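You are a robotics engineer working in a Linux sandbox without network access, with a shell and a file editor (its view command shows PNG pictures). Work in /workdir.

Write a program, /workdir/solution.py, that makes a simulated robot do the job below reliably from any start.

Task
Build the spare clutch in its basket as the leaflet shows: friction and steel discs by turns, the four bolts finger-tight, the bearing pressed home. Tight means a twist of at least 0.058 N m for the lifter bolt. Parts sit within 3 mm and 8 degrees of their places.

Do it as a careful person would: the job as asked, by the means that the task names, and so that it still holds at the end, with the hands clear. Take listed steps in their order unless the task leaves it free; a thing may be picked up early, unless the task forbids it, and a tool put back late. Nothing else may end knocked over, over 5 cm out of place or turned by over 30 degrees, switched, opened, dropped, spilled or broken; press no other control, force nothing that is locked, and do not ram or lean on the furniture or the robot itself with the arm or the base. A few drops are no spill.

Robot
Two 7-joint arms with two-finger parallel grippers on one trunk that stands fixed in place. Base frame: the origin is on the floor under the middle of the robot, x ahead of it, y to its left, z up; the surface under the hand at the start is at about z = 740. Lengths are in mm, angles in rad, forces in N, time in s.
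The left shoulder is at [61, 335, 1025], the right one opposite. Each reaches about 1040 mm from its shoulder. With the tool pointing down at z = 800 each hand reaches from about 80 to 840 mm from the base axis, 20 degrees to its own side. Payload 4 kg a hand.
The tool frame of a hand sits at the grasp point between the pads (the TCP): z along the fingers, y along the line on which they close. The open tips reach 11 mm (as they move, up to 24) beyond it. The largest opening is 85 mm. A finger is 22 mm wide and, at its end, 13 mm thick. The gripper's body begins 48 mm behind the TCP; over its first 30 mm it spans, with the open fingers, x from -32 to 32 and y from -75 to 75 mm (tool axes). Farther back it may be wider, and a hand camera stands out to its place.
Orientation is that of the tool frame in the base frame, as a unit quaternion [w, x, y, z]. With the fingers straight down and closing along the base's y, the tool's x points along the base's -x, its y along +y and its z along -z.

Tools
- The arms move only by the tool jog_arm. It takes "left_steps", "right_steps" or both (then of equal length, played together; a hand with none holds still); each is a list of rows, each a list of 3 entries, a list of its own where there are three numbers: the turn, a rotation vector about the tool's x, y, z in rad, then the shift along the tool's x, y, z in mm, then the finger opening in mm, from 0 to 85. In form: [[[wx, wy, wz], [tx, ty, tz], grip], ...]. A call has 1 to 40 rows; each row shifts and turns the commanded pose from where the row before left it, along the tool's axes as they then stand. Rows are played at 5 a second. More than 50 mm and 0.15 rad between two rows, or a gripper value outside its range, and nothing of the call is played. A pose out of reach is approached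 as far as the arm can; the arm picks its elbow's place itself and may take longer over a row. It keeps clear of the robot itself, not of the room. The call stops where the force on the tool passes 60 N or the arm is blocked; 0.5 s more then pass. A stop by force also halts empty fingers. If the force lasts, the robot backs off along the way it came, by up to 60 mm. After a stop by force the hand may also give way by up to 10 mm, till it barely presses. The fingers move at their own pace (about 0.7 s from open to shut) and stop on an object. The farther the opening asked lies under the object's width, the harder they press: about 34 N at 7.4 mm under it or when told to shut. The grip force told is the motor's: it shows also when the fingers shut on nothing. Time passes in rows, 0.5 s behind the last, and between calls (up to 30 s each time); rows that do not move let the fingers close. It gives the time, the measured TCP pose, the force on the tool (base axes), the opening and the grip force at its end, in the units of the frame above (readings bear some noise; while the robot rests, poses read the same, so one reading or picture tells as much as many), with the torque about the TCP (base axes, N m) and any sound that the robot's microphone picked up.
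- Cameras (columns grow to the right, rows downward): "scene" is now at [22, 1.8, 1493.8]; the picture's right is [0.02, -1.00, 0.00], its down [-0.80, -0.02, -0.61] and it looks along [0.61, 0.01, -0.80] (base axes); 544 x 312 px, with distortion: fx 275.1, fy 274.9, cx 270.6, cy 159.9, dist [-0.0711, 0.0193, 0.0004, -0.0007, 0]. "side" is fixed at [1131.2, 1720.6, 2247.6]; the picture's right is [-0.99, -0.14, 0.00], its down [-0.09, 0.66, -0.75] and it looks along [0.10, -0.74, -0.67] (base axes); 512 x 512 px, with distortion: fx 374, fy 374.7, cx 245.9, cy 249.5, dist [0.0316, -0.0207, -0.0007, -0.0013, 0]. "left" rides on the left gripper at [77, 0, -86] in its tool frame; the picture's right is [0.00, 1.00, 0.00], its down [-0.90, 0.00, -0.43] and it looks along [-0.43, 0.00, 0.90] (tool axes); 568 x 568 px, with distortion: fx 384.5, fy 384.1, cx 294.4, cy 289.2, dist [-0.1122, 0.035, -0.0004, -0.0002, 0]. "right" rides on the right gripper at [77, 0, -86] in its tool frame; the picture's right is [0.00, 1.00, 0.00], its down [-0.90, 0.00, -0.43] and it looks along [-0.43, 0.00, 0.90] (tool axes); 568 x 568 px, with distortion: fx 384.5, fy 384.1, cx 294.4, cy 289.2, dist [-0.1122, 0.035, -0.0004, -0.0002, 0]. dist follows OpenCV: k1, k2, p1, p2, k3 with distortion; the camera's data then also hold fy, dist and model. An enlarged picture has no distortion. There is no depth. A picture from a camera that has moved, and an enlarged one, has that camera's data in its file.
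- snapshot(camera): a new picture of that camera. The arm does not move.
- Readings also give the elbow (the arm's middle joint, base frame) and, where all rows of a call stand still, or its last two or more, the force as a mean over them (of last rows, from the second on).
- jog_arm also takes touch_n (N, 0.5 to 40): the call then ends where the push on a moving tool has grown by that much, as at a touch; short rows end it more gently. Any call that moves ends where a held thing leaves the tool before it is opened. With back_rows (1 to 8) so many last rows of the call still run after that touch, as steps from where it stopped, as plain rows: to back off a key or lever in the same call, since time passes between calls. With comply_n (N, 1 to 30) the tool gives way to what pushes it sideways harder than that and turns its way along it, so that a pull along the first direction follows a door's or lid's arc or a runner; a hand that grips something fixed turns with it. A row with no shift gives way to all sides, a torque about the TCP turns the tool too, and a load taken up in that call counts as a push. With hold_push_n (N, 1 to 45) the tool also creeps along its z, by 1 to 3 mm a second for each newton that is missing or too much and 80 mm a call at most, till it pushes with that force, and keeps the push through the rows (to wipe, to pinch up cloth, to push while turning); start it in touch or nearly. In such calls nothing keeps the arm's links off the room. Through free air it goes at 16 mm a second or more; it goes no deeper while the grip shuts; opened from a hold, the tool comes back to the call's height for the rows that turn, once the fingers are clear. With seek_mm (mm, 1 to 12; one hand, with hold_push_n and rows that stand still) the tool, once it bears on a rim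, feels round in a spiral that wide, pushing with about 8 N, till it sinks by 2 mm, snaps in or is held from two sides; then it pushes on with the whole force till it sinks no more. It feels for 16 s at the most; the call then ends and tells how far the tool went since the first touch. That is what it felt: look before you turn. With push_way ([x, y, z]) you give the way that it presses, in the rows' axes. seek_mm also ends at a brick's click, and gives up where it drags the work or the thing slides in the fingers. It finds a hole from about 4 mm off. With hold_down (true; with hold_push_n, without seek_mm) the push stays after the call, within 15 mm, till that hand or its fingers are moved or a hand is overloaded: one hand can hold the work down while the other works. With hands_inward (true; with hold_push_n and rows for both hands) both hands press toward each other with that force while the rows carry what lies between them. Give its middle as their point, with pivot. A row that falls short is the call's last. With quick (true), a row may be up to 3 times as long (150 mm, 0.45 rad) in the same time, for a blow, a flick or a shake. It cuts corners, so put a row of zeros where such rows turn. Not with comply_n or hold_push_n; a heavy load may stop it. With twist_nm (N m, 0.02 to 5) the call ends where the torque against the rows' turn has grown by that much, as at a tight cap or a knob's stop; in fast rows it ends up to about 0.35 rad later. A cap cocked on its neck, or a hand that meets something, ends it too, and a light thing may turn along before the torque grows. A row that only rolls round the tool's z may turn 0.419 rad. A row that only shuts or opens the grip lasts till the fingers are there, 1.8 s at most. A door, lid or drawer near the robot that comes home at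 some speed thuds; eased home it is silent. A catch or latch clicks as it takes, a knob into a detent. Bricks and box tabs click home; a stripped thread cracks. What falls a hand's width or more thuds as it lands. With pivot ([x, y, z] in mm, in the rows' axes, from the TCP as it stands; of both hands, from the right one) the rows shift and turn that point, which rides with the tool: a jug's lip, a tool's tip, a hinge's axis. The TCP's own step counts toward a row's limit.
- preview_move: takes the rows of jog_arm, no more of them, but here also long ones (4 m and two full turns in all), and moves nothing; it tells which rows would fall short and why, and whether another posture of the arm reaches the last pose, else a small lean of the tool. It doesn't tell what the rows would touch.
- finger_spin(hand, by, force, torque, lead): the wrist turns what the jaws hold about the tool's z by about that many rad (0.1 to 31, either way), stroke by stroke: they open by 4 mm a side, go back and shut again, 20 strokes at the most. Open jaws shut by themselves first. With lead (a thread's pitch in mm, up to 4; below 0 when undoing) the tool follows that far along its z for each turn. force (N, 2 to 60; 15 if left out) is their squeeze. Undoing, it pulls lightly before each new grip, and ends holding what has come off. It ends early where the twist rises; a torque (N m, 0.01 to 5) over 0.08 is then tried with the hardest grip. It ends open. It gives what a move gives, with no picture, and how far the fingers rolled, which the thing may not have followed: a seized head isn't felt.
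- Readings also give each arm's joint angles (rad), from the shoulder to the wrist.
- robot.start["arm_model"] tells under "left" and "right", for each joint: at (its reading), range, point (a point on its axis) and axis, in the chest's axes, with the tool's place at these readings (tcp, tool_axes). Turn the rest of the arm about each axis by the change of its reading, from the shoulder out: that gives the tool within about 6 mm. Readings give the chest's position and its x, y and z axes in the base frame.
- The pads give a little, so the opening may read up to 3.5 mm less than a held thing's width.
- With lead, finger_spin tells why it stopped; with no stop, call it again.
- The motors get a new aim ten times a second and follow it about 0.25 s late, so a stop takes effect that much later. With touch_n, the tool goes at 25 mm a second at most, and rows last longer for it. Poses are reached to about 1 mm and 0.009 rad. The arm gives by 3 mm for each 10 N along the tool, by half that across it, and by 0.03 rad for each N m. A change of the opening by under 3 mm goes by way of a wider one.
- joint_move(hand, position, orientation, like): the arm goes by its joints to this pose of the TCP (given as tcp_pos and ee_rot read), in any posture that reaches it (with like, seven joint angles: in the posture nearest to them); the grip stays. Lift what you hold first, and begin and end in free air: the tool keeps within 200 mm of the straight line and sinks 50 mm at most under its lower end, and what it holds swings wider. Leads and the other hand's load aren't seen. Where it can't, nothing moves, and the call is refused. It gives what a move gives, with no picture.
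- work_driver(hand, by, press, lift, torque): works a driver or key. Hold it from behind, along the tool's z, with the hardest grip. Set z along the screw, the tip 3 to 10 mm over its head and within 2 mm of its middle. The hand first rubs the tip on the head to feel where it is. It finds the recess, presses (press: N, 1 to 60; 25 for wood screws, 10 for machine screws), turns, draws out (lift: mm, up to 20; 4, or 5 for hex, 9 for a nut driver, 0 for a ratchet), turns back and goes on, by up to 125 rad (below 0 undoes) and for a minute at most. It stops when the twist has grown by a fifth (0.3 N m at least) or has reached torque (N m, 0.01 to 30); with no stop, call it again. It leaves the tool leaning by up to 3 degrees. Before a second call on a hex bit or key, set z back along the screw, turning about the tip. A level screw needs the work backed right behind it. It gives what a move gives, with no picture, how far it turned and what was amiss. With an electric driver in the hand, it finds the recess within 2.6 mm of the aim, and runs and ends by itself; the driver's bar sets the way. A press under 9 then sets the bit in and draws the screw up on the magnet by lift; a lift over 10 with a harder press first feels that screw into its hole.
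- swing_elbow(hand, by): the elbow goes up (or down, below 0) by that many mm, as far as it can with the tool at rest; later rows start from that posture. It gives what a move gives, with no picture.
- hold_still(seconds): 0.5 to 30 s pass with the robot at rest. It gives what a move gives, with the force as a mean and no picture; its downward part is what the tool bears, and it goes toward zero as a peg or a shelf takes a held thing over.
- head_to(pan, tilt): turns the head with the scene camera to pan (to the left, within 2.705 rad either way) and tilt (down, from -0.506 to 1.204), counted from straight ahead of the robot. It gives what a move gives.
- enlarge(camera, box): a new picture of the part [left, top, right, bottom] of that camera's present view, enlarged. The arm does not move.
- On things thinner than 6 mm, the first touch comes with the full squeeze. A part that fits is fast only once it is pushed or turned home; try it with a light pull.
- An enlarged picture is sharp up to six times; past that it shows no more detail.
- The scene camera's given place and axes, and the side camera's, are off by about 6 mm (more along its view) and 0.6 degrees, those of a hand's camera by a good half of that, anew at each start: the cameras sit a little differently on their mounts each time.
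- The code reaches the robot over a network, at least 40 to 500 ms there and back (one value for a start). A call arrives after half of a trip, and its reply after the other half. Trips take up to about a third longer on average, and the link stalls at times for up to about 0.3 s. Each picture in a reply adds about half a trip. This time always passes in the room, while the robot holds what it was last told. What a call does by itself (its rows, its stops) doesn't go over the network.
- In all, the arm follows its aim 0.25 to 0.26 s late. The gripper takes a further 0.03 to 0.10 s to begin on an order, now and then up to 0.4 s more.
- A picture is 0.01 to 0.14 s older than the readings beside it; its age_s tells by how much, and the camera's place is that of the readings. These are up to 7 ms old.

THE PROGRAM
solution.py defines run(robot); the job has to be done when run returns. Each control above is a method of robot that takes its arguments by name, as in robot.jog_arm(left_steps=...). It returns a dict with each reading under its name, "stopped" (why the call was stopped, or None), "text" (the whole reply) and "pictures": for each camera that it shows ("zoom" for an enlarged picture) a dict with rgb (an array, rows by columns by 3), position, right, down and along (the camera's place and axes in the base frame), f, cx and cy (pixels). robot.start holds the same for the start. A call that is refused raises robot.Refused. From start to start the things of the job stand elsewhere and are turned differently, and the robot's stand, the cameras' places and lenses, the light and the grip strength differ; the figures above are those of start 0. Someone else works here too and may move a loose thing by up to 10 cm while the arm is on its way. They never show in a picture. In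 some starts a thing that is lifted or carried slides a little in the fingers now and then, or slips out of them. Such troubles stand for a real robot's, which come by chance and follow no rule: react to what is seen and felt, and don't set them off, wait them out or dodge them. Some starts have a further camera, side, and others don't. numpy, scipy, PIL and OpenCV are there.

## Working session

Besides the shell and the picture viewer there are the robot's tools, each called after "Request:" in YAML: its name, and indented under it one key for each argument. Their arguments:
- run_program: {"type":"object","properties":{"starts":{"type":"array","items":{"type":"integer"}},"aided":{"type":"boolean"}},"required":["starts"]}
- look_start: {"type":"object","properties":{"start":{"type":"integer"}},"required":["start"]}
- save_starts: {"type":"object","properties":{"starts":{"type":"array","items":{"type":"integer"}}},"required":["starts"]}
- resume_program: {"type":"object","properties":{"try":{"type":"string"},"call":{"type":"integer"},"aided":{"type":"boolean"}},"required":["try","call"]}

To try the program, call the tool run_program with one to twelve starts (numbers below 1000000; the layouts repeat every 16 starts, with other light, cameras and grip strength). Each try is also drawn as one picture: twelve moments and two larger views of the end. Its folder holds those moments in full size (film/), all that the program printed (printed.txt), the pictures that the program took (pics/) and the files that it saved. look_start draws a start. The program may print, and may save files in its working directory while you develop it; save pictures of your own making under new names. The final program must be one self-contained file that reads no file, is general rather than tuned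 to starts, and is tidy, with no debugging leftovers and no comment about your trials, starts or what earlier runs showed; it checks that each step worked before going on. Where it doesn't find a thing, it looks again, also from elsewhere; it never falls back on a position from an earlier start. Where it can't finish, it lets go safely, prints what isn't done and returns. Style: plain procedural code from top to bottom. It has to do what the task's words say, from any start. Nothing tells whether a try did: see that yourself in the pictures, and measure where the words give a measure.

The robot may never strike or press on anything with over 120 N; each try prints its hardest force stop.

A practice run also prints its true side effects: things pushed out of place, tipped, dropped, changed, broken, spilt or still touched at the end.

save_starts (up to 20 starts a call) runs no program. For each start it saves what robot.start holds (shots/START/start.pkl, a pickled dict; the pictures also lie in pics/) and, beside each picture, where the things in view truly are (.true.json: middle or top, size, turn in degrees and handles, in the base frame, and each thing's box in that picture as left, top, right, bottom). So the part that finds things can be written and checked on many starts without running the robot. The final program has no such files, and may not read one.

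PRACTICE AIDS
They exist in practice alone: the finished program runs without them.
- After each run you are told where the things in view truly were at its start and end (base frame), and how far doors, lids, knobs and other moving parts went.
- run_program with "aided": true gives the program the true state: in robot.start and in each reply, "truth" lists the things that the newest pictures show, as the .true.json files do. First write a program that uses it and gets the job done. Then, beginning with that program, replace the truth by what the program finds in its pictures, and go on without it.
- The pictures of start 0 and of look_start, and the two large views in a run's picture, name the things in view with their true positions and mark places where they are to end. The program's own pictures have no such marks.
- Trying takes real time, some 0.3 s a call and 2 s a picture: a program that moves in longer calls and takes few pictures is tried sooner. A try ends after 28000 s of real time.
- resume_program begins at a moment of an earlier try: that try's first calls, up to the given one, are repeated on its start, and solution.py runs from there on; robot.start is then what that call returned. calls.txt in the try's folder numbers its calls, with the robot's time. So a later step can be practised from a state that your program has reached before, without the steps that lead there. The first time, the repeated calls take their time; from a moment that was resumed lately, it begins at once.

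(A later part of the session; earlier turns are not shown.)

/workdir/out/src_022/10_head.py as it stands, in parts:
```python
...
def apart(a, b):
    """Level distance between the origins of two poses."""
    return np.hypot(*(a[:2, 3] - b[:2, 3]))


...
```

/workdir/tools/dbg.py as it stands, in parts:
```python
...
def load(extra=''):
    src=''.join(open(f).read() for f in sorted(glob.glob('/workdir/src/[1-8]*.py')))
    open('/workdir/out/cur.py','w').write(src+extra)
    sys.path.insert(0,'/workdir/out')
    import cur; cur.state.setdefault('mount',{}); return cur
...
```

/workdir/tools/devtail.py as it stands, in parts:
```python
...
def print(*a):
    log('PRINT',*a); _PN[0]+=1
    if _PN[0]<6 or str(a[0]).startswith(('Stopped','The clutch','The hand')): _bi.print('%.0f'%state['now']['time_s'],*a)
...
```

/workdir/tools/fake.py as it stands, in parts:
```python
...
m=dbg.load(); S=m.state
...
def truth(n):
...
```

```bash
cd /workdir && grep -n "^== call\|PRINT\|TROUBLE" runs/022_start54/log.txt | tail -8
```

```text
716:== call 427 t898 cpu157 install BOLT
724:  TROUBLE in choose_grip no hand can get at the bolt
752:  TROUBLE in choose_grip no hand can get at the bolt
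780:  TROUBLE in choose_grip no hand can get at the bolt
807:  TROUBLE in choose_grip no hand can get at the bolt
834:  TROUBLE in choose_grip no hand can get at the bolt
1034:  TROUBLE in find no bolt is to be seen
1035:PRINT Stopped: no bolt is to be seen. Not done: bolts set, bolts tight, bearing pressed home.
```

```bash
cd /workdir && sed -n 466,490p runs/022_start62/log.txt | cut -c1-200; echo; sed -n 660,730p runs/022_start54/log.txt | cut -c1-230; cat tools/sv.py
```

```text
== call 274 t584 cpu96 install LIFTER
    275 586 jm r (652.4 -211.5 957.3 h150 l19.8) w24.5/0 F[-1  1  1] e[ 0.2  0.  -0.3]   
    276 pic v077
  notice -> LIF(726.3 -255.4 738.9 h78.6 l0.0)1.21 BEA(793.2 -283.6 739.0 h-0.1 l0.0)1.12 BOL(742.7 -394.0 739.0 h9.1 l0.0)0.99 | 6 hints BOL(710 -233)0.52
    277 592 jm r (723.7 -265.0 914.7 h75 l10.1) w24.5/0 F[0 0 0] e[-0.  -0.2 -0.3]   
    278 pic v078
  closer -> LIFTER (726.0 -255.5 738.7 h78.6 l0.0) 0.83 T[[ 1.  -1.5] z[740.0, 749.0] y78.0 t0]
  likeness -> LIFTER 0.00
    279 594 jm r (698.2 -302.1 1023.1 h60 l10.0) w24.5/0 F[-1  1  0] e[-0.9 -0.7 -0.2]   
    280 pic v079
  notice -> BEA(792.9 -283.6 739.0 h0.2 l0.0)1.10 BOL(742.7 -394.2 739.0 h11.6 l0.0)1.03 | 5 hints BOL(722 -252)0.67
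    281 601 jm r (724.4 -103.5 1018.5 h150 l19.9) w24.5/0 F[-1  0  0] e[-0.1  0.9 -0.1]   
    282 pic v080
  notice -> LIF(726.6 -255.5 738.9 h78.5 l0.0)1.08 BEA(793.5 -283.8 739.0 h-0.4 l0.0)1.14 | 6 hints BOL(749 -237)0.54 BOL(713 -230)0.51
    283 605 jm r (684.3 -181.7 957.9 h120 l19.9) w24.5/0 F[-1  0  0] e[ 0.5 -0.1  0.2]   
    284 pic v081
  notice -> LIF(726.1 -255.0 738.9 h78.6 l0.0)1.20 BEA(793.1 -283.1 739.0 h-0.1 l0.0)1.11 | 6 hints 
    285 610 jm r (721.0 -263.9 914.8 h60 l10.0) w24.5/0 F[0 0 0] e[-0.3 -0.5 -0.2]   
    286 pic v082
  closer -> LIFTER (725.9 -255.3 738.3 h78.6 l0.0) 0.84 T[[ 0.9 -1.3] z[740.0, 749.0] y78.0 t0]
  likeness -> LIFTER 0.07
    287 613 jm r (699.0 -303.1 1023.7 h60 l10.0) w24.5/0 F[0 0 0] e[-0.3 -0.4  0.4]   
    288 pic v083
  notice -> BEA(792.2 -284.0 738.9 h-0.1 l0.0)1.10 BOL(741.9 -394.2 739.0 h9.5 l0.0)1.04 | 5 hints BOL(720 -259)0.69
    289 620 jm r (739.8 -344.5 1018.7 h135 l20.1) w24.5/0 F[0 0 0] e[0.2 0.7 0.1]   

  choose_grip -> right w10 c29.2 (571.6 -175.5 766.9 h-180 l5.8)
    392 830 jm r (571.5 -175.7 819.6 h-180 l5.8) w19.6/0 F[ 0  0 -1] e[-0.1 -0.2 -0.3]   
    393 pic v107
  best_turn -> BOLT (566.9 -177.3 747.2 h-35.7 l100.0) 0.58 T[[ 1.4 -0.3] z[736.0, 757.0] y-102.0 t98]
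  choose_grip -> right w10 c29.2 (571.0 -175.7 767.0 h-179 l6.7)
    394 832 jm r (571.3 -176.0 819.3 h-179 l6.4) w19.6/0 F[0 0 0] e[ 0.3 -0.3 -0.6]   
    395 835 jog r (570.8 -175.4 772.1 h-179 l6.4) w19.6/0 F[-1  0  0]   
    396 837 jog r (570.4 -175.6 766.1 h-179 l6.4) w19.6/0 F[0 0 0] STOP stopped in row 7 (right hand): the force on the tool changed by as much as was asked  
    397 839 jog r (570.4 -175.6 766.0 h-179 l6.4) w12.9/17 F[ 0  0 -1]   
  pick -> right
  put_aside right
    398 841 jog r (568.2 -175.4 825.7 h-179 l6.3) w12.9/18 F[0 0 0]   
    399 845 jm r (565.6 -181.7 849.0 h-144 l33.3) w12.9/18 F[0 1 0] e[ 0.3 -0.1 -0.6]   
    400 846 jm r (559.7 -187.7 823.2 h-144 l33.6) w12.9/18 F[0 0 0] e[-0.5 -0.   0.2]   
    401 851 jog r (560.1 -187.6 768.3 h-144 l33.6) w12.9/18 F[1 0 1] STOP stopped in row 20 (right hand): the force on the tool changed by as much as was asked  
    402 852 jog r (560.1 -187.5 768.7 h-144 l33.6) w19.7/0 F[0 0 0]   
    403 853 jog r (560.9 -186.5 819.9 h-144 l33.6) w19.7/0 F[0 0 0]   
    404 859 jm r (557.7 -182.8 1035.1 h-60 l0.3) w19.7/0 F[0 0 0] e[ 0.1  0.4 -0.1]   
    405 pic v108
  notice -> BOL(510.8 -368.7 740.2 h-0.0 l0.0)0.98 BOL(567.8 -184.9 744.2 h66.1 l82.1)0.96 | 3 hints 
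    406 862 jm r (523.9 -392.2 893.7 h-60 l0.2) w19.7/0 F[0 0 1] e[-0.1 -0.6  0.2]   
    407 pic v109
  notice -> BOL(511.7 -368.5 740.2 h54.8 l0.0)1.08 | 3 hints 
    408 872 jm r (502.7 -359.5 866.8 h135 l10.1) w19.7/0 F[ 0  0 -1] e[ 0.4 -0.4 -0.1]   
    409 pic v110
  closer -> BOLT (511.5 -369.2 739.7 h-6.6 l0.0) 0.70 T[[ 1.5 -0.2] z[740.0, 761.0] y-64.0 t0]
  find -> BOLT (511.5 -369.2 739.7 h-6.6 l0.0) T[[ 1.5 -0.2] z[740.0, 761.0] y-64.0 t0]
  choose_grip -> right w10 c0.0 (511.5 -369.2 777.4 h113 l0.0)
    410 876 jm r (511.8 -369.4 822.2 h113 l0.1) w19.7/0 F[-1  0  0] e[ 0.3 -0.2 -0.2]   
    411 877 jog r (511.7 -369.4 822.0 h114 l0.2) w23.5/0 F[ 0  0 -1]   
    412 pic v111
  best_turn -> BOLT (511.3 -368.9 739.7 h-3.9 l0.0) 0.73 T[[1.3 0.1] z[740.0, 761.0] y-64.0 t0]
  choose_grip -> right w10 c0.0 (511.3 -368.9 777.5 h116 l0.0)
    413 879 jm r (511.7 -369.4 822.2 h116 l0.1) w23.5/0 F[ 0 -1  0] e[ 0.4 -0.5 -0.2]   
    414 881 jog r (511.6 -368.1 782.7 h116 l0.1) w23.5/0 F[ 1  0 -1]   
    415 883 jog r (512.1 -369.4 778.6 h116 l0.1) w23.5/0 F[ 0  0 -1]   
    416 884 jm r (510.6 -369.3 777.4 h116 l0.1) w23.5/0 F[ 0 -1 -1] e[-0.7 -0.4 -0. ]   
    417 885 jog r (511.0 -369.0 777.5 h116 l0.1) w10.1/25 F[ 0  1 -1]   
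  pick -> right
    418 887 jog r (511.4 -370.3 833.2 h116 l0.1) w10.1/25 F[0 0 0]   
    419 888 jm r (511.5 -368.7 858.7 h116 l0.1) w10.1/25 F[0 1 0] e[0.2 0.2 0.3]   
    420 891 jm r (566.6 -10.4 890.2 h119 l0.2) w10.1/24 F[ 0 -1 -1] e[-0.4  0.8 -0.3]   
    421 pic v112
  check_hold (566.5 -10.5 852.4 h118.5 l0.2)
  check_hold -> (566.7 -10.8 851.9 h118.6 l0.9) [ 0.1  0.   0.5  0.2  0.8 -0.1]0.64 [-0.1 -0.4  0.1  0.8 -0.7  0.1]0.55 [ 0.2 -0.5  0.4  0.3 -0.  -0.1]0.46 T[[0.6 0.4] z[853.0, 874.0] y-61.0 t2]
  refine -> LIFTER (586.3 -30.6 814.9 h-1.5 l0.0) from (585.6 -30.8 814.9 h-1.6 l0.0) 0.75 T[[1.3 0.4] z[816.0, 824.0] y-91.0 t0]
  line_up -> (567.9 -11.2 855.0 h118 l0.8)
    422 892 jm r (568.4 -11.3 867.4 h119 l0.7) w10.1/25 F[0 0 0] e[ 0.5 -0.1 -0.1]   
    423 895 jog r (567.6 -10.8 853.8 h119 l0.8) w10.1/24 F[-2 -2  2]   
    424 896 jog r (567.5 -10.9 851.0 h119 l0.8) w18.0/0 F[-1  0  0]   
    425 897 jog r (568.9 -12.0 871.6 h119 l0.8) w18.0/0 F[ 1 -1  0]   
    426 898 jm r (556.0 8.6 920.2 h120 l10.0) w18.0/0 F[0 0 0] e[-0.4  0.  -0.4]   
    427 pic v113
  refine -> LIFTER (586.2 -30.5 814.9 h-1.4 l0.0) from (586.3 -30.6 814.9 h-1.5 l0.0) 0.73 T[[ 1.2 -0.5] z[816.0, 824.0] y-91.0 t0]
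  best_turn -> BOLT (567.3 -11.2 816.0 h-1.1 l0.4) 0.74 T[[ 1.4 -0.1] z[816.0, 838.0] y-61.0 t0]
  seated -> BOLT (567.3 -11.2 816.0 h-1.1 l0.4) seat (567.6 -10.9 816.6 h-1.4 l0.0) in=True T[[ 1.4 -0.1] z[816.0, 838.0] y-61.0 t0]
== call 427 t898 cpu157 install BOLT
    428 900 jm r (569.6 -153.6 888.7 h105 l0.0) w18.0/0 F[0 0 0] e[ 0.  -0.4  0.3]   
    429 pic v114
  notice -> BOL(567.9 -184.4 747.5 h2.4 l98.9)0.78 | 2 hints 
    430 909 jm r (573.2 -191.9 862.0 h-105 l9.8) w18.0/0 F[0 0 0] e[-0.2 -0.3  0.1]   
    431 pic v115
  closer -> BOLT (567.5 -184.2 747.5 h-26.8 l98.9) 0.57 T[[1.5 0.3] z[736.0, 757.0] y-75.0 t100]
  find -> BOLT (567.5 -184.2 747.5 h-26.8 l98.9) T[[1.5 0.3] z[736.0, 757.0] y-75.0 t100]
  TROUBLE in choose_grip no hand can get at the bolt
  choose_grip -> right w10 c19.5 (575.0 -178.8 767.2 h-148 l9.1)
    432 913 jm r (575.3 -178.4 819.5 h-148 l9.1) w18.0/0 F[0 0 0] e[ 0.3  0.4 -0.7]   
    433 915 jog r (575.3 -178.4 819.5 h-148 l9.1) w19.8/0 F[1 0 0]   
    434 pic v116
  best_turn -> BOLT (568.0 -184.1 747.4 h-52.7 l99.7) 0.62 T[[2.  0.3] z[736.0, 757.0] y-75.0 t100]
  choose_grip -> right w10 c25.5 (576.9 -180.5 767.1 h-149 l10.6)
"""sv.py cols size run:n ... -> out/a.png ; held part drawn if suffix h"""
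import sys,cv2,numpy as np; sys.path.insert(0,'/workdir/tools'); import dbg
cols,size=int(sys.argv[1]),int(sys.argv[2]); ims=[]; m=None; run=None
for a in sys.argv[3:]:
    if ':' in a: run,a=a.split(':')
    if a[-1] in 'hb':
        m=m or dbg.load(); v=dbg.V(m,run,int(a[:-1])); it=[]
        H=m.state['held'].get(v['hand'])
        if a[-1]=='h' and H: it=[(H['part']['shape'],v['tool']@H['in hand'])]
        if a[-1]=='b': it=[(t['part']['shape'],t['pose']) for t in m.state['built'][-1:]]
        im=dbg.draw(m,v,it,size/v['image'].shape[0])
    else: im=cv2.imread('/workdir/runs/%s/v%03d.png'%(run,int(a)))
    im=cv2.resize(im,(size,size),interpolation=cv2.INTER_AREA); cv2.putText(im,run[-7:]+':'+a,(3,14),0,0.45,(0,255,255),1); ims.append(im)
dbg.sheet(ims,'a',cols)
```

```bash
cd /workdir && python tools/sv.py 4 400 022_start62:77 78 80 82 022_start54:114 115 116 107; sed -n 560,660p runs/022_start54/log.txt | grep -v "^    [0-9]* pic" | cut -c1-200
```

```text
    333 712 jog r (697.3 -301.7 762.6 h-146 l0.2) w66.3/0 F[0 0 0]   
    334 712 jm r (696.1 -301.6 761.3 h-146 l0.1) w66.3/0 F[0 0 0] e[-0.5 -0.5 -0.9]   
    335 719 jog r (697.1 -300.9 764.0 h-146 l0.3) w53.7/24 F[-1  0  4]   
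  pick -> right
    336 721 jog r (696.1 -301.6 823.2 h-146 l0.2) w52.9/23 F[0 0 0]   
    337 722 jm r (696.9 -300.8 847.7 h-146 l0.2) w52.9/24 F[1 1 1] e[0.3 0.3 0.5]   
    338 724 jm r (586.7 -29.1 859.7 h-90 l0.0) w52.9/23 F[ 0  0 -1] e[-0.   0.5 -0. ]   
  check_hold (586.7 -29.7 834.9 h-90.5 l0.0)
  check_hold -> (585.9 -30.4 835.4 h-92.3 l2.3) [-0.8 -0.4 -0.5  2.3  0.3  1.8]0.72 T[[1.1 0.5] z[834.0, 846.0] y-92.0 t3]
  refine -> CORE (586.8 -30.1 784.2 h-1.7 l0.0) from (586.7 -30.2 784.2 h-0.5 l0.0) 0.69 T[[ 1.8 -0.1] z[784.0, 808.0] y-89.0 t0]
  line_up -> (586.6 -28.6 839.3 h-90 l2.3)
    340 725 jm r (586.3 -28.4 849.3 h-90 l2.6) w52.9/23 F[ 0  0 -1] e[-0.3  0.2 -0.3]   
    341 728 jog r (586.6 -28.9 840.7 h-90 l2.7) w52.9/23 F[0 0 1] STOP stopped in row 9 (right hand): the force on the tool changed by as much as was asked  
    342 729 jog r (585.9 -28.7 840.9 h-90 l2.1) w60.6/0 F[ 0 -1  0]   
    343 730 jog r (585.3 -29.8 852.9 h-90 l2.1) w60.6/0 F[-1  0  0]   
    344 732 jm r (591.3 -46.5 927.0 h-75 l9.9) w60.6/0 F[0 1 0] e[ 0.1 -0.   0.4]   
  refine -> CORE (587.0 -29.7 784.1 h-2.0 l0.0) from (586.8 -30.1 784.2 h-1.7 l0.0) 0.46 T[[2.  0.3] z[784.0, 808.0] y-89.0 t0]
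  best_turn -> LIFTER (586.7 -30.4 815.0 h-1.8 l0.1) 0.80 T[[1.7 0.6] z[816.0, 824.0] y-92.0 t0]
  likeness -> LIFTER 0.95
  seated -> LIFTER (586.7 -30.4 815.0 h-1.8 l0.1) seat (587.0 -29.7 814.9 h-2.0 l0.0) in=True T[[1.7 0.6] z[816.0, 824.0] y-92.0 t0]
== call 345 t732 cpu136 install BOLT
    346 735 jm r (662.4 -379.6 893.3 h-150 l0.3) w60.6/0 F[0 0 0] e[-0.1 -0.4 -0.2]   
  notice -> BOL(685.5 -365.7 740.2 h20.6 l0.0)1.06 BOL(589.8 -293.0 746.9 h-29.3 l95.6)0.83 | 4 hints 
    348 744 jm r (692.0 -354.4 866.6 h60 l9.9) w60.6/0 F[1 0 0] e[-0.2 -0.2 -0.3]   
  closer -> BOLT (684.9 -365.7 739.7 h20.8 l0.0) 0.74 T[[0.9 0.3] z[740.0, 761.0] y22.0 t0]
  find -> BOLT (684.9 -365.7 739.7 h20.8 l0.0) T[[0.9 0.3] z[740.0, 761.0] y22.0 t0]
  choose_grip -> right w10 c0.0 (684.9 -365.7 777.5 h81 l0.0)
    350 747 jm r (685.6 -366.2 822.2 h81 l0.2) w60.6/0 F[1 0 0] e[ 0.7 -0.5 -0.3]   
    351 748 jog r (685.5 -366.4 822.2 h81 l0.2) w24.4/0 F[0 0 1]   
  best_turn -> BOLT (684.9 -365.7 739.6 h21.6 l0.0) 0.72 T[[0.9 0.3] z[740.0, 761.0] y22.0 t0]
  choose_grip -> right w10 c0.0 (684.9 -365.7 777.4 h82 l0.0)
    353 750 jm r (685.6 -366.5 822.3 h82 l0.1) w24.4/0 F[ 0  0 -1] e[ 0.7 -0.8 -0.2]   
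    354 752 jog r (685.4 -365.8 780.6 h82 l0.2) w24.4/0 F[0 0 0]   
    355 753 jog r (686.1 -366.0 776.1 h82 l0.1) w24.4/0 F[1 0 0]   
    356 754 jm r (685.2 -365.9 776.7 h82 l0.1) w24.4/0 F[0 0 1] e[ 0.3 -0.2 -0.7]   
    357 756 jog r (685.2 -365.9 776.7 h82 l0.1) w10.0/25 F[0 0 0]   
  pick -> right
    358 758 jog r (685.1 -364.5 832.5 h82 l0.1) w10.0/25 F[0 0 0]   
    359 760 jm r (606.1 -11.7 877.3 h118 l0.2) w10.0/26 F[0 1 0] e[-0.4  0.4 -0.4]   
  check_hold (606.0 -11.7 840.2 h118.0 l0.2)
  check_hold -> (606.3 -11.3 839.7 h118.1 l0.3) [-0.1 -0.3  0.5  0.2 -0.4 -0.1]0.77 [ 0.  -0.3  0.2  0.2 -0.3  0. ]0.60 [ 0.  -0.3  0.2  0.2 -0.5 -0. ]0.60 T[[1.2 0.6] z[840.0, 862.0] y58.0 t0]
  refine -> LIFTER (586.2 -30.9 815.0 h-1.7 l0.0) from (586.7 -30.4 814.9 h-1.8 l0.0) 0.78 T[[1.2 0.1] z[816.0, 824.0] y-92.0 t0]
  line_up -> (605.7 -12.5 854.2 h118 l0.5)
    361 761 jm r (605.1 -12.4 867.4 h118 l0.6) w10.0/25 F[0 0 1] e[-0.7  0.1  0.6]   
    362 764 jog r (605.5 -11.0 854.5 h118 l0.4) w10.0/25 F[0 3 0] STOP stopped in row 11 (right hand): the force on the tool changed by as much as was asked  
    363 765 jog r (605.1 -12.5 854.7 h118 l0.4) w17.8/0 F[0 0 1]   
    364 766 jog r (606.3 -12.5 859.3 h118 l0.4) w17.8/0 F[0 0 0]   
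    365 767 jm r (600.8 9.3 920.5 h105 l10.0) w17.8/0 F[1 0 0] e[ 0.8 -0.2 -0.1]   
  refine -> LIFTER (585.6 -30.8 814.9 h-1.6 l0.0) from (586.2 -30.9 814.9 h-1.7 l0.0) 0.81 T[[0.6 0.2] z[816.0, 824.0] y-91.0 t0]
  best_turn -> BOLT (604.9 -11.8 816.8 h-1.9 l1.3) 0.72 T[[ 0.8 -0.6] z[817.0, 839.0] y58.0 t0]
  seated -> BOLT (604.9 -11.8 816.8 h-1.9 l1.3) seat (605.2 -12.3 816.6 h-1.6 l0.0) in=True T[[ 0.8 -0.6] z[817.0, 839.0] y58.0 t0]
== call 366 t767 cpu140 install BOLT
    367 770 jm r (606.0 -272.0 888.7 h75 l0.3) w17.8/0 F[0 0 0] e[-0.3 -0.2  0.2]   
  notice -> BOL(589.7 -292.9 746.7 h-30.1 l95.8)0.93 | 3 hints 
    369 779 jm r (589.8 -307.1 860.8 h-135 l10.0) w17.8/0 F[0 0 0] e[-0.1 -0.2 -0.8]   
  closer -> BOLT (589.8 -293.9 746.8 h-28.4 l94.0) 0.58 T[[ 1.5 -0.1] z[738.0, 755.0] y87.0 t95]
  find -> BOLT (589.8 -293.9 746.8 h-28.4 l94.0) T[[ 1.5 -0.1] z[738.0, 755.0] y87.0 t95]
  choose_grip -> right w10 c-0.5 (613.9 -306.4 765.8 h156 l6.3)
    371 784 jm r (614.2 -306.4 818.6 h156 l6.5) w17.8/0 F[0 0 1] e[ 0.3 -0.  -0.2]   
    372 785 jog r (614.2 -306.3 818.7 h156 l6.5) w23.9/0 F[0 0 0]   
  best_turn -> BOLT (589.7 -293.8 746.5 h-31.0 l95.3) 0.61 T[[ 1.4 -0.2] z[738.0, 755.0] y87.0 t95]
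  TROUBLE in choose_grip no hand can get at the bolt
  choose_grip -> right w10 c19.5 (595.9 -299.3 766.7 h155 l8.6)
    374 787 jm r (596.2 -299.7 819.3 h155 l8.8) w23.9/0 F[-1  0  0] e[ 0.3 -0.4 -0.4]   
    375 788 jog r (596.1 -299.4 819.0 h155 l8.7) w19.9/0 F[1 0 0]   
  best_turn -> BOLT (589.7 -293.8 746.3 h-31.4 l95.7) 0.58 T[[ 1.4 -0.2] z[738.0, 755.0] y87.0 t95]
  choose_grip -> right w10 c19.5 (596.0 -299.5 766.4 h155 l9.0)
    377 790 jm r (596.1 -299.4 819.0 h155 l8.7) w19.9/0 F[ 0  0 -1] e[ 0.1  0.1 -0.7]   
    378 792 jog r (595.2 -299.7 771.7 h155 l9.3) w19.9/0 F[0 1 1]   
    379 794 jog r (595.8 -299.1 767.0 h155 l9.3) w19.9/0 F[-1  0  0] STOP stopped in row 7 (right hand): the force on the tool changed by as much as was asked  
    380 796 jog r (595.8 -299.1 766.9 h155 l9.3) w12.8/16 F[ 0  1 -1]   
  pick -> right
  put_aside right
    381 798 jog r (596.0 -299.2 827.6 h155 l9.3) w12.8/17 F[0 0 0]   
    382 801 jm r (563.6 -179.7 827.1 h-180 l17.0) w12.8/16 F[0 0 0] e[0.4 0.2 0.1]   
    383 806 jog r (564.1 -180.5 766.4 h180 l16.9) w12.8/16 F[0 0 1] STOP stopped in row 22 (right hand): the force on the tool changed by as much as was asked  
    384 807 jog r (564.1 -180.5 766.4 h180 l16.9) w19.6/0 F[1 0 0]   
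    385 809 jog r (562.7 -180.6 817.4 h180 l16.9) w19.6/0 F[ 0  1 -1]   
    386 813 jm r (565.3 -185.3 1035.5 h105 l0.1) w19.6/0 F[0 0 0] e[-0.1  0.   0.3]   
  notice -> BOL(567.5 -176.7 748.0 h-0.1 l97.9)0.87 | 3 hints 
    388 816 jm r (577.4 -150.1 888.7 h90 l0.1) w19.6/0 F[0 0 0] e[-0.6  0.4 -0.5]   
  notice -> BOL(566.8 -176.7 747.3 h-30.1 l98.4)0.86 | 3 hints 
    390 825 jm r (570.8 -188.0 861.3 h-120 l9.9) w19.6/0 F[-1  0  0] e[ 0.1  0.4 -0.5]   
  closer -> BOLT (567.2 -176.9 747.2 h-36.3 l100.9) 0.59 T[[ 1.6 -0. ] z[736.0, 757.0] y-102.0 t98]
  find -> BOLT (567.2 -176.9 747.2 h-36.3 l100.9) T[[ 1.6 -0. ] z[736.0, 757.0] y-102.0 t98]
  TROUBLE in choose_grip no hand can get at the bolt
  choose_grip -> right w10 c29.2 (571.6 -175.5 766.9 h-180 l5.8)
```

View /workdir/out/a.png

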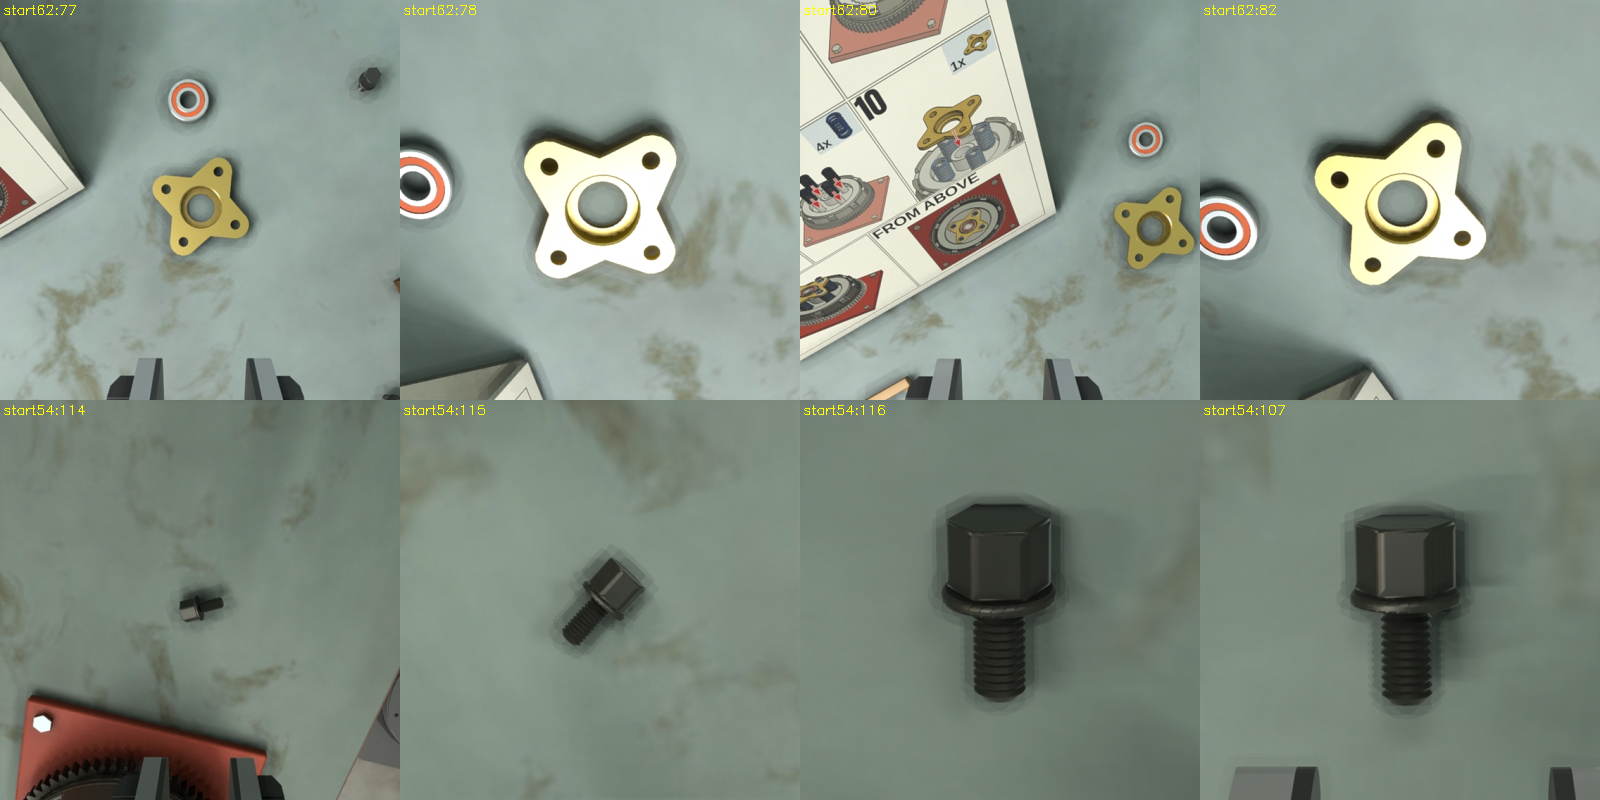

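```bash
cd /workdir && sed -n 535,560p runs/022_start54/log.txt | cut -c1-260; python tools/sv.py 3 520 022_start54:92 93 94 95 96 97
```

```text
    320 684 jog r (607.9 -50.4 833.2 h136 l1.7) w24.2/0 F[1 0 0]   
    321 686 jog r (607.5 -49.6 857.5 h136 l1.7) w24.2/0 F[0 0 0]   
    322 687 jm r (595.5 -29.8 898.3 h120 l9.9) w24.2/0 F[0 0 0] e[0.3 0.1 0.1]   
    323 pic v089
  refine -> CORE (586.7 -30.2 784.2 h-0.5 l0.0) from (587.0 -30.2 784.2 h0.6 l0.0) 0.58 T[[ 1.7 -0.2] z[784.0, 808.0] y-89.0 t0]
  best_turn -> SPRING (606.6 -48.8 787.8 h-0.4 l0.3) 0.56 T[[0.5 0.2] z[788.0, 820.0] y-80.0 t0]
  likeness -> SPRING 0.78
  seated -> SPRING (606.6 -48.8 787.8 h-0.4 l0.3) seat (605.6 -49.4 787.7 h-0.5 l0.0) in=True T[[0.5 0.2] z[788.0, 820.0] y-80.0 t0]
== call 323 t687 cpu131 install LIFTER
    324 690 jm r (696.0 -294.9 975.0 h90 l0.1) w24.2/0 F[-1  0  0] e[-0.1 -0.9 -0.1]   
    325 pic v090
  notice -> LIF(696.9 -301.5 740.2 h33.8 l0.0)1.10 BOL(685.4 -366.0 740.2 h13.7 l0.0)1.04 BOL(590.5 -293.5 747.6 h-22.6 l100.1)0.81 | 5 hints BOL(704 -326)0.69 BOL(692 -330)0.51
    326 701 jm r (699.2 -292.8 915.8 h-105 l9.9) w24.2/0 F[0 0 0] e[-0.2 -0.6 -0.4]   
    327 pic v091
  closer -> LIFTER (696.7 -300.9 739.2 h33.8 l0.0) 0.84 T[[1.7 0.1] z[740.0, 749.0] y-146.0 t0]
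  likeness -> LIFTER 0.94
  find -> LIFTER (696.7 -300.9 739.2 h33.8 l0.0) T[[1.7 0.1] z[740.0, 749.0] y-146.0 t0]
  choose_grip -> right w51 c0.0 (696.7 -300.9 762.2 h-146 l0.0)
    328 705 jm r (696.4 -301.2 819.0 h-146 l0.2) w24.2/0 F[0 0 1] e[-0.3 -0.3 -0.2]   
    329 706 jog r (696.5 -300.7 818.7 h-146 l0.1) w66.3/0 F[0 1 0]   
    330 pic v092
  best_turn -> LIFTER (696.6 -301.1 739.2 h33.8 l0.1) 0.84 T[[ 1.6 -0.1] z[740.0, 749.0] y-146.0 t0]
  choose_grip -> right w51 c0.0 (696.6 -301.1 762.2 h-146 l0.1)
    331 707 jm r (696.5 -300.7 818.7 h-146 l0.1) w66.3/0 F[ 0 -1  0] e[-0.1  0.4 -0.5]   
    332 710 jog r (697.1 -303.2 767.5 h-146 l0.1) w66.3/0 F[1 0 0]   
    333 712 jog r (697.3 -301.7 762.6 h-146 l0.2) w66.3/0 F[0 0 0]   
```

View /workdir/out/a.png

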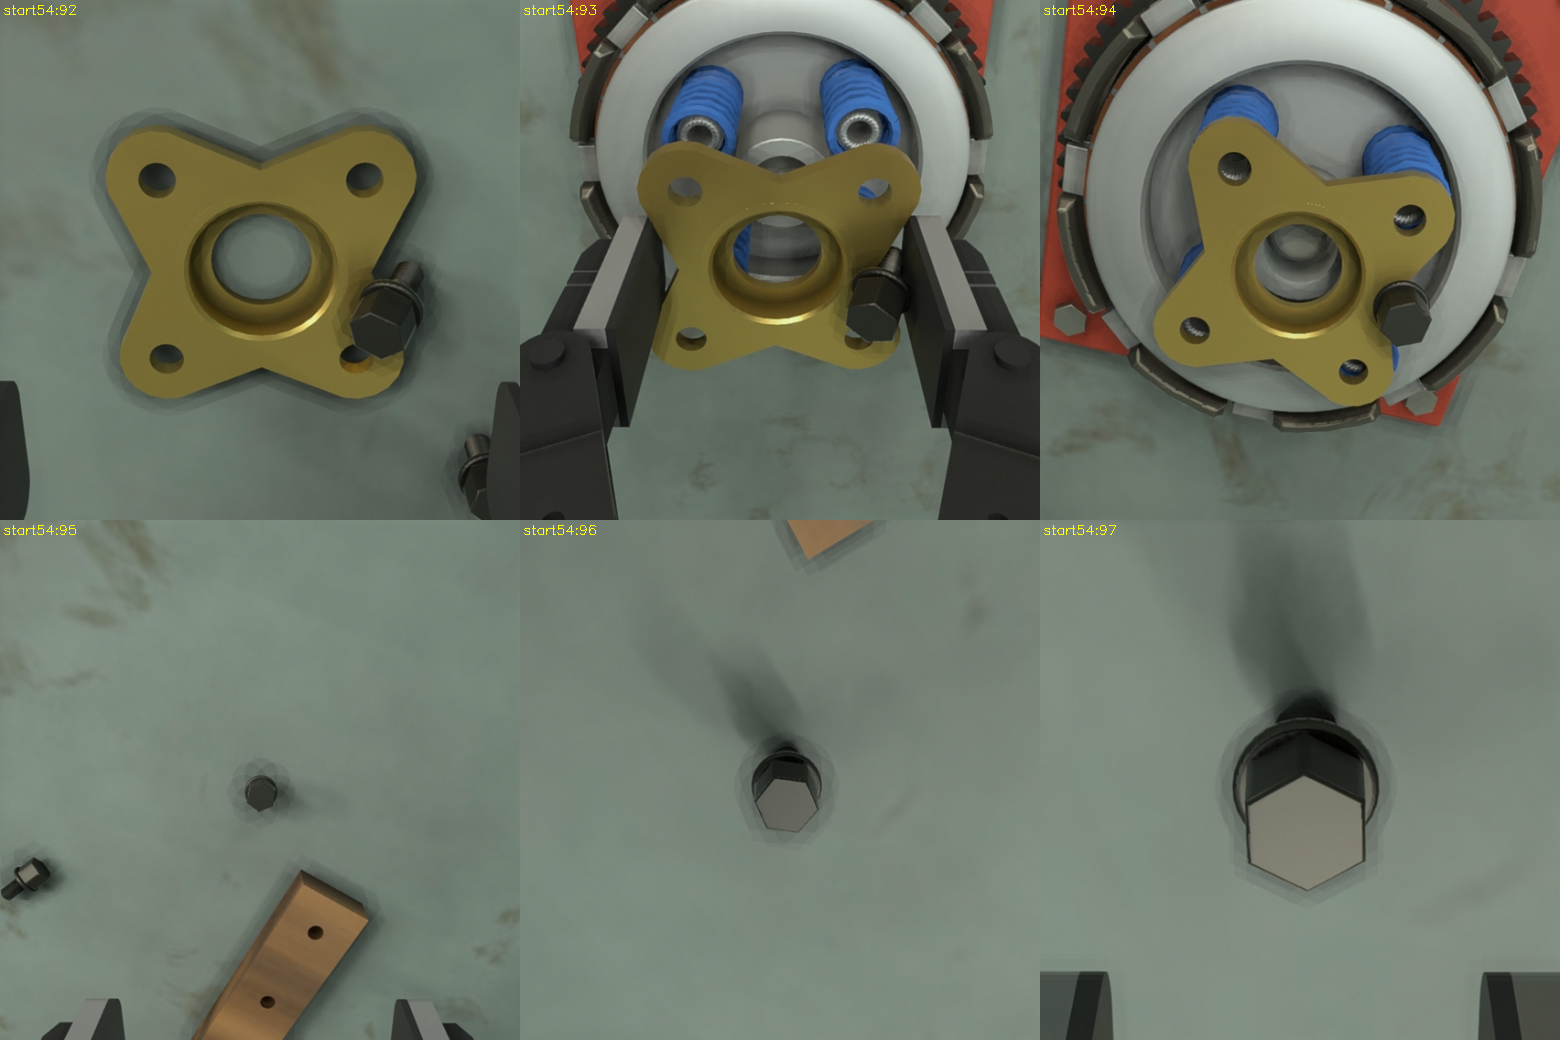

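```bash
cd /workdir && cat > out/t10.py <<'EOF'
import sys; sys.path.insert(0,'/workdir/tools')
import numpy as np, glob, os
import fake; m=fake.m
print(sorted(int(d) for d in os.listdir('shots')))
for n in range(16):
    T=fake.truth(n); out=[]
    for i,a in enumerate(T):
        for b in T[:i]:
            if a['part'] in (m.FRICTION,m.STEEL) and b['part'] in (m.FRICTION,m.STEEL): continue
            d=m.apart(a['pose'],b['pose'])-a['part']['shape']['radius']-b['part']['shape']['radius']
            if d<14: out.append('%s/%s %.0f'%(a['part']['name'],b['part']['name'],d))
    print(n,len(T),out)
EOF
sed -i 's/if a\[.part.\] in (m.FRICTION,m.STEEL) and b\[.part.\] in (m.FRICTION,m.STEEL)/if "disc" in a["part"]["name"] and "disc" in b["part"]["name"]/' out/t10.py; python out/t10.py; for r in 018_start6 019_start38; do grep -n "install LIFTER" -A22 runs/$r/log.txt | grep -v "pic v" | cut -c1-220 | head -24; done
```

```text
[0, 1, 2, 3, 4, 5, 6, 7, 8, 9, 10, 11, 12, 13, 14, 15, 37, 40, 42, 44]
0 17 []
1 17 []
2 17 []
3 17 []
4 17 []
5 17 []
6 17 ['bolt/lifter plate -16']
7 17 []
8 17 []
9 17 []
10 17 []
11 17 []
12 17 []
13 17 []
14 17 []
15 17 []
439:== call 258 t682 cpu194 install LIFTER
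440-    259 685 jm r (698.9 -307.8 975.3 h-60.0 l0.3) w24.3/0 F[0 0 1] e[ 0.2 -0.4 -0.6]   
442-  notice -> LIF(695.2 -301.0 740.7 h33.9 l0.0)1.10 BOL(683.7 -365.3 740.8 h25.8 l0.0)0.99 BOL(618.7 -315.6 740.8 h14.5 l0.0)0.99 BOL(707.4 -328.7 740.9 h166.4 l24.0)0.96 | 6
443-  find -> LIFTER (695.2 -301.0 740.7 h33.9 l0.0) T[[0.2 0. ] z[740.0, 749.0] y-146.0 t0]
444-  choose_grip -> right w51 c0.0 (695.2 -301.0 763.7 h-56.1 l0.0)
445-    261 692 jm r (695.2 -300.5 816.5 h-55.9 l0.1) w24.3/0 F[ 0 -1  1] e[-0.1  0.5 -0.2]   
446-    262 694 jog r (695.3 -300.7 816.5 h-55.9 l0.1) w65.8/0 F[0 0 1]   
448-  closer -> LIFTER (695.3 -301.5 740.0 h33.9 l0.1) 0.80 T[[ 0.3 -0.6] z[740.0, 749.0] y-146.0 t0]
449-  refine -> LIFTER (695.4 -301.7 739.6 h33.8 l0.3) from (695.2 -301.0 740.7 h33.9 l0.0) 0.80 T[[ 0.4 -0.7] z[740.0, 749.0] y-146.0 t0]
450-  choose_grip -> right w51 c0.0 (695.3 -301.6 763.0 h-56.1 l0.1)
451-    264 697 jm r (695.2 -301.7 816.2 h-55.9 l0.1) w65.8/0 F[1 0 0] e[-0.2 -0.1 -0.5]   
452-    265 700 jog r (697.0 -301.6 768.8 h-55.9 l0.1) w65.8/0 F[ 0 -1  0]   
453-    266 702 jog r (695.1 -301.4 764.0 h-55.9 l0.1) w65.8/0 F[0 0 0]   
454-    267 704 jog r (695.1 -301.4 764.0 h-55.9 l0.2) w51.3/29 F[0 0 0]   
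455-  pick -> right
456-    268 706 jog r (695.4 -300.7 823.8 h-55.9 l0.1) w51.3/29 F[0 0 0]   
457-    269 707 jm r (695.0 -302.1 848.0 h-55.9 l0.2) w51.3/29 F[ 0 -2 -1] e[-0.4 -0.5 -0. ]   
458-    270 710 jm r (585.0 -30.6 859.6 h-0.2 l0.1) w51.3/29 F[ 0  0 -1] e[ 0.  -0.2  0. ]   
460-  check_hold (585.3 -30.5 835.6 h89.8 l0.1)
461-  check_hold -> (585.4 -29.9 835.1 h89.7 l0.1) [-0.1  0.6  0.4  0.1 -0.1  0.1]0.81 T[[0.4 0.1] z[836.0, 844.0] y-90.0 t0]
903:== call 535 t1270 cpu256 install LIFTER
904-    536 1273 jm r (693.7 -293.1 975.2 h90 l0.1) w24.6/0 F[0 0 0] e[-0.2  0.3 -0.1]   
906-  notice -> LIF(693.9 -300.5 740.3 h34.1 l0.0)1.13 BOL(682.8 -365.0 740.4 h15.0 l0.0)1.02 BOL(617.4 -315.2 740.4 h1.8 l0.0)1.07 | 7 hints BOL(689 -329)0.51 BOL(674 -297)0.52
907-    538 1284 jm r (696.1 -290.6 916.8 h-105 l10.1) w24.6/0 F[0 0 0] e[-0.3  0.6  0.5]   
909-  closer -> LIFTER (694.3 -300.3 739.7 h34.1 l0.0) 0.84 T[[-0.7  0.7] z[740.0, 749.0] y-146.0 t0]
910-  likeness -> LIFTER 0.99
911-  find -> LIFTER (694.3 -300.3 739.7 h34.1 l0.0) T[[-0.7  0.7] z[740.0, 749.0] y-146.0 t0]
912-  choose_grip -> right w51 c0.0 (694.3 -300.3 762.7 h-146 l0.0)
913-    540 1288 jm r (693.9 -299.5 820.0 h-146 l0.3) w24.6/0 F[0 0 0] e[-0.4  0.8  0.3]   
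914-    541 1289 jog r (694.1 -299.6 820.3 h-146 l0.2) w65.8/0 F[ 0 -1  1]   
916-  best_turn -> LIFTER (694.4 -300.7 739.4 h34.1 l0.0) 0.82 T[[-0.6  0.3] z[740.0, 749.0] y-146.0 t0]
917-  choose_grip -> right w51 c0.0 (694.4 -300.8 762.4 h-146 l0.0)
918-    543 1291 jm r (694.1 -299.6 820.3 h-146 l0.2) w65.8/0 F[0 0 0] e[-0.3  1.2  0.6]   
919-    544 1294 jog r (694.4 -300.8 767.3 h-146 l0.3) w65.8/0 F[ 1 -1  1]   
920-    545 1295 jog r (694.3 -300.8 762.4 h-146 l0.3) w65.8/0 F[0 1 0]   
921-    546 1297 jog r (694.7 -300.0 765.4 h-146 l0.3) w53.3/40 F[-2  2  4]   
922-  pick -> right
923-    547 1300 jog r (693.5 -300.8 822.0 h-146 l0.3) w53.3/39 F[ 0  0 -1]   
924-    548 1301 jm r (695.1 -301.1 847.7 h-146 l0.3) w53.3/39 F[1 0 0] e[ 0.7 -0.3  0.3]   
925-    549 1303 jm r (583.0 -26.3 861.3 h-88 l0.0) w53.3/39 F[0 0 0] e[0.  0.6 0.2]   
```

```bash
cd /workdir && grep -n "BOL" runs/018_start6/log.txt | grep "notice\|find" | cut -c1-240 | head -20; ls shots/6/pics; python - <<'EOF'
import json,glob
for f in glob.glob('/workdir/shots/6/pics/*.true.json'):
    for t in json.load(open(f))['things']:
        if 'bolt' in t['name'] or 'lifter' in t['name']: print(f[-20:],{k:v for k,v in t.items() if k in('name','centre','tilt','yaw','foot_top_z')})
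EOF
```

```text
49:  notice -> SPR(556.4 -518.0 740.8 h-3.1 l0.1)1.10 SPR(567.7 -334.6 740.8 h-2.2 l0.1)1.09 SPR(684.9 -462.7 740.8 h0.5 l0.0)1.14 BOL(511.1 -369.4 740.8 h-3.3 l0.0)1.02 | 9
55:  notice -> PLA(573.3 -211.3 740.7 h71.5 l0.0)1.07 LIF(695.6 -301.5 740.7 h33.8 l0.0)1.07 SPR(477.2 -109.2 740.8 h-0.4 l0.0)1.18 SPR(567.9 -333.8 740.8 h-1.4 l0.0)1.14 BOL(714.1 -191.1 740.8 h15.3 l0.0)0.95 BOL(619.1 -316.1 740.8 h3.4 l0
58:  notice -> CEN(739.6 -179.3 740.6 h68.9 l0.0)1.11 BOL(698.2 -329.3 742.2 h72.8 l30.2)0.77 | 16
62:  notice -> PLA(573.0 -211.3 740.7 h71.3 l0.0)1.12 LIF(695.4 -301.5 740.7 h33.8 l0.0)1.06 SPR(476.8 -109.1 740.8 h1.7 l0.0)1.17 SPR(567.5 -333.8 740.8 h-0.3 l0.0)1.14 BOL(619.4 -314.2 746.8 h0.6 l0.0)1.00 BOL(510.9 -368.2 740.8 h0.1 l0.0
338:  notice -> SPR(566.9 -334.4 740.8 h-0.7 l0.1)0.99 BOL(510.3 -369.1 740.8 h-2.6 l0.0)1.06 BOL(618.3 -316.6 740.8 h6.4 l0.0)1.09 | 8
442:  notice -> LIF(695.2 -301.0 740.7 h33.9 l0.0)1.10 BOL(683.7 -365.3 740.8 h25.8 l0.0)0.99 BOL(618.7 -315.6 740.8 h14.5 l0.0)0.99 BOL(707.4 -328.7 740.9 h166.4 l24.0)0.96 | 6
477:  notice -> BOL(618.7 -316.4 740.8 h4.3 l0.0)1.12 BOL(683.4 -366.3 740.8 h18.6 l0.0)0.99 BOL(701.5 -326.4 747.0 h-58.1 l80.5)0.96 | 5
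478:  find -> BOLT (618.7 -316.4 740.8 h4.3 l0.0) T[[ 0.7 -0.4] z[740.0, 761.0] y7.0 t0]
510:  notice -> BOL(510.3 -369.3 740.9 h-2.5 l0.0)1.13 | 4
511:  find -> BOLT (510.3 -369.3 740.9 h-2.5 l0.0) T[[ 0.3 -0.3] z[740.0, 761.0] y-64.0 t0]
544:  notice -> BOL(684.3 -365.9 740.8 h22.5 l0.0)1.07 BOL(700.7 -325.5 746.0 h-60.3 l89.7)0.90 | 3
545:  find -> BOLT (700.7 -325.5 746.0 h-60.3 l89.7) T[[ 1.  -0.6] z[736.0, 757.0] y-132.0 t98]
551:  notice -> BOL(684.0 -366.4 740.8 h19.9 l0.0)1.09 BOL(700.8 -325.3 745.6 h-57.8 l89.8)0.92 | 3
552:  find -> BOLT (684.0 -366.4 740.8 h19.9 l0.0) T[[-0.  -0.4] z[740.0, 761.0] y22.0 t0]
570:  notice -> BOL(702.0 -325.7 746.2 h-59.6 l81.7)0.96 | 2
571:  find -> BOLT (702.0 -325.7 746.2 h-59.6 l81.7) T[[ 2.1 -0.9] z[736.0, 757.0] y-132.0 t98]
577:  notice -> BOL(701.6 -326.0 746.0 h-60.0 l81.8)0.95 | 2
578:  find -> BOLT (701.6 -326.0 746.0 h-60.0 l81.8) T[[ 1.7 -1.3] z[736.0, 757.0] y-132.0 t98]
654:  notice -> BOL(744.8 -392.1 740.8 h-0.1 l0.0)0.95 | 2
655:  find -> BOLT (744.8 -392.1 740.8 h-0.1 l0.0) T[[-0.2 -0.1] z[740.0, 761.0] y-80.0 t180]
000_left.json
000_left.png
000_left.true.json
000_right.json
000_right.png
000_right.true.json
000_scene.json
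000_scene.png
000_scene.true.json
000_side.json
000_side.png
000_side.true.json
s/000_side.true.json {'name': 'lifter plate', 'centre': [695.0, -301.0, 744.0], 'yaw': -146.0, 'tilt': 0, 'foot_top_z': [740.0, 749.0]}
s/000_side.true.json {'name': 'lifter bolt', 'centre': [510.0, -369.0, 751.0], 'yaw': -64.0, 'tilt': 0, 'foot_top_z': [740.0, 761.0]}
s/000_side.true.json {'name': 'lifter bolt', 'centre': [618.0, -316.0, 751.0], 'yaw': 7.0, 'tilt': 0, 'foot_top_z': [740.0, 761.0]}
s/000_side.true.json {'name': 'lifter bolt', 'centre': [684.0, -366.0, 751.0], 'yaw': 22.0, 'tilt': 0, 'foot_top_z': [740.0, 761.0]}
s/000_side.true.json {'name': 'lifter bolt', 'centre': [705.0, -326.0, 750.0], 'yaw': -77.0, 'tilt': 28, 'foot_top_z': [737.0, 764.0]}
/000_scene.true.json {'name': 'lifter plate', 'centre': [695.0, -301.0, 744.0], 'yaw': -146.0, 'tilt': 0, 'foot_top_z': [740.0, 749.0]}
/000_scene.true.json {'name': 'lifter bolt', 'centre': [510.0, -369.0, 751.0], 'yaw': -64.0, 'tilt': 0, 'foot_top_z': [740.0, 761.0]}
/000_scene.true.json {'name': 'lifter bolt', 'centre': [618.0, -316.0, 751.0], 'yaw': 7.0, 'tilt': 0, 'foot_top_z': [740.0, 761.0]}
/000_scene.true.json {'name': 'lifter bolt', 'centre': [684.0, -366.0, 751.0], 'yaw': 22.0, 'tilt': 0, 'foot_top_z': [740.0, 761.0]}
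/000_scene.true.json {'name': 'lifter bolt', 'centre': [705.0, -326.0, 750.0], 'yaw': -77.0, 'tilt': 28, 'foot_top_z': [737.0, 764.0]}
/000_right.true.json {'name': 'lifter plate', 'centre': [695.0, -301.0, 744.0], 'yaw': -146.0, 'tilt': 0, 'foot_top_z': [740.0, 749.0]}
/000_right.true.json {'name': 'lifter bolt', 'centre': [510.0, -369.0, 751.0], 'yaw': -64.0, 'tilt': 0, 'foot_top_z': [740.0, 761.0]}
/000_right.true.json {'name': 'lifter bolt', 'centre': [618.0, -316.0, 751.0], 'yaw': 7.0, 'tilt': 0, 'foot_top_z': [740.0, 761.0]}
/000_right.true.json {'name': 'lifter bolt', 'centre': [684.0, -366.0, 751.0], 'yaw': 22.0, 'tilt': 0, 'foot_top_z': [740.0, 761.0]}
/000_right.true.json {'name': 'lifter bolt', 'centre': [705.0, -326.0, 750.0], 'yaw': -77.0, 'tilt': 28, 'foot_top_z': [737.0, 764.0]}
s/000_left.true.json {'name': 'lifter plate', 'centre': [695.0, -301.0, 744.0], 'yaw': -146.0, 'tilt': 0, 'foot_top_z': [740.0, 749.0]}
s/000_left.true.json {'name': 'lifter bolt', 'centre': [510.0, -369.0, 751.0], 'yaw': -64.0, 'tilt': 0, 'foot_top_z': [740.0, 761.0]}
s/000_left.true.json {'name': 'lifter bolt', 'centre': [618.0, -316.0, 751.0], 'yaw': 7.0, 'tilt': 0, 'foot_top_z': [740.0, 761.0]}
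s/000_left.true.json {'name': 'lifter bolt', 'centre': [684.0, -366.0, 751.0], 'yaw': 22.0, 'tilt': 0, 'foot_top_z': [740.0, 761.0]}
s/000_left.true.json {'name': 'lifter bolt', 'centre': [705.0, -326.0, 750.0], 'yaw': -77.0, 'tilt': 28, 'foot_top_z': [737.0, 764.0]}
```

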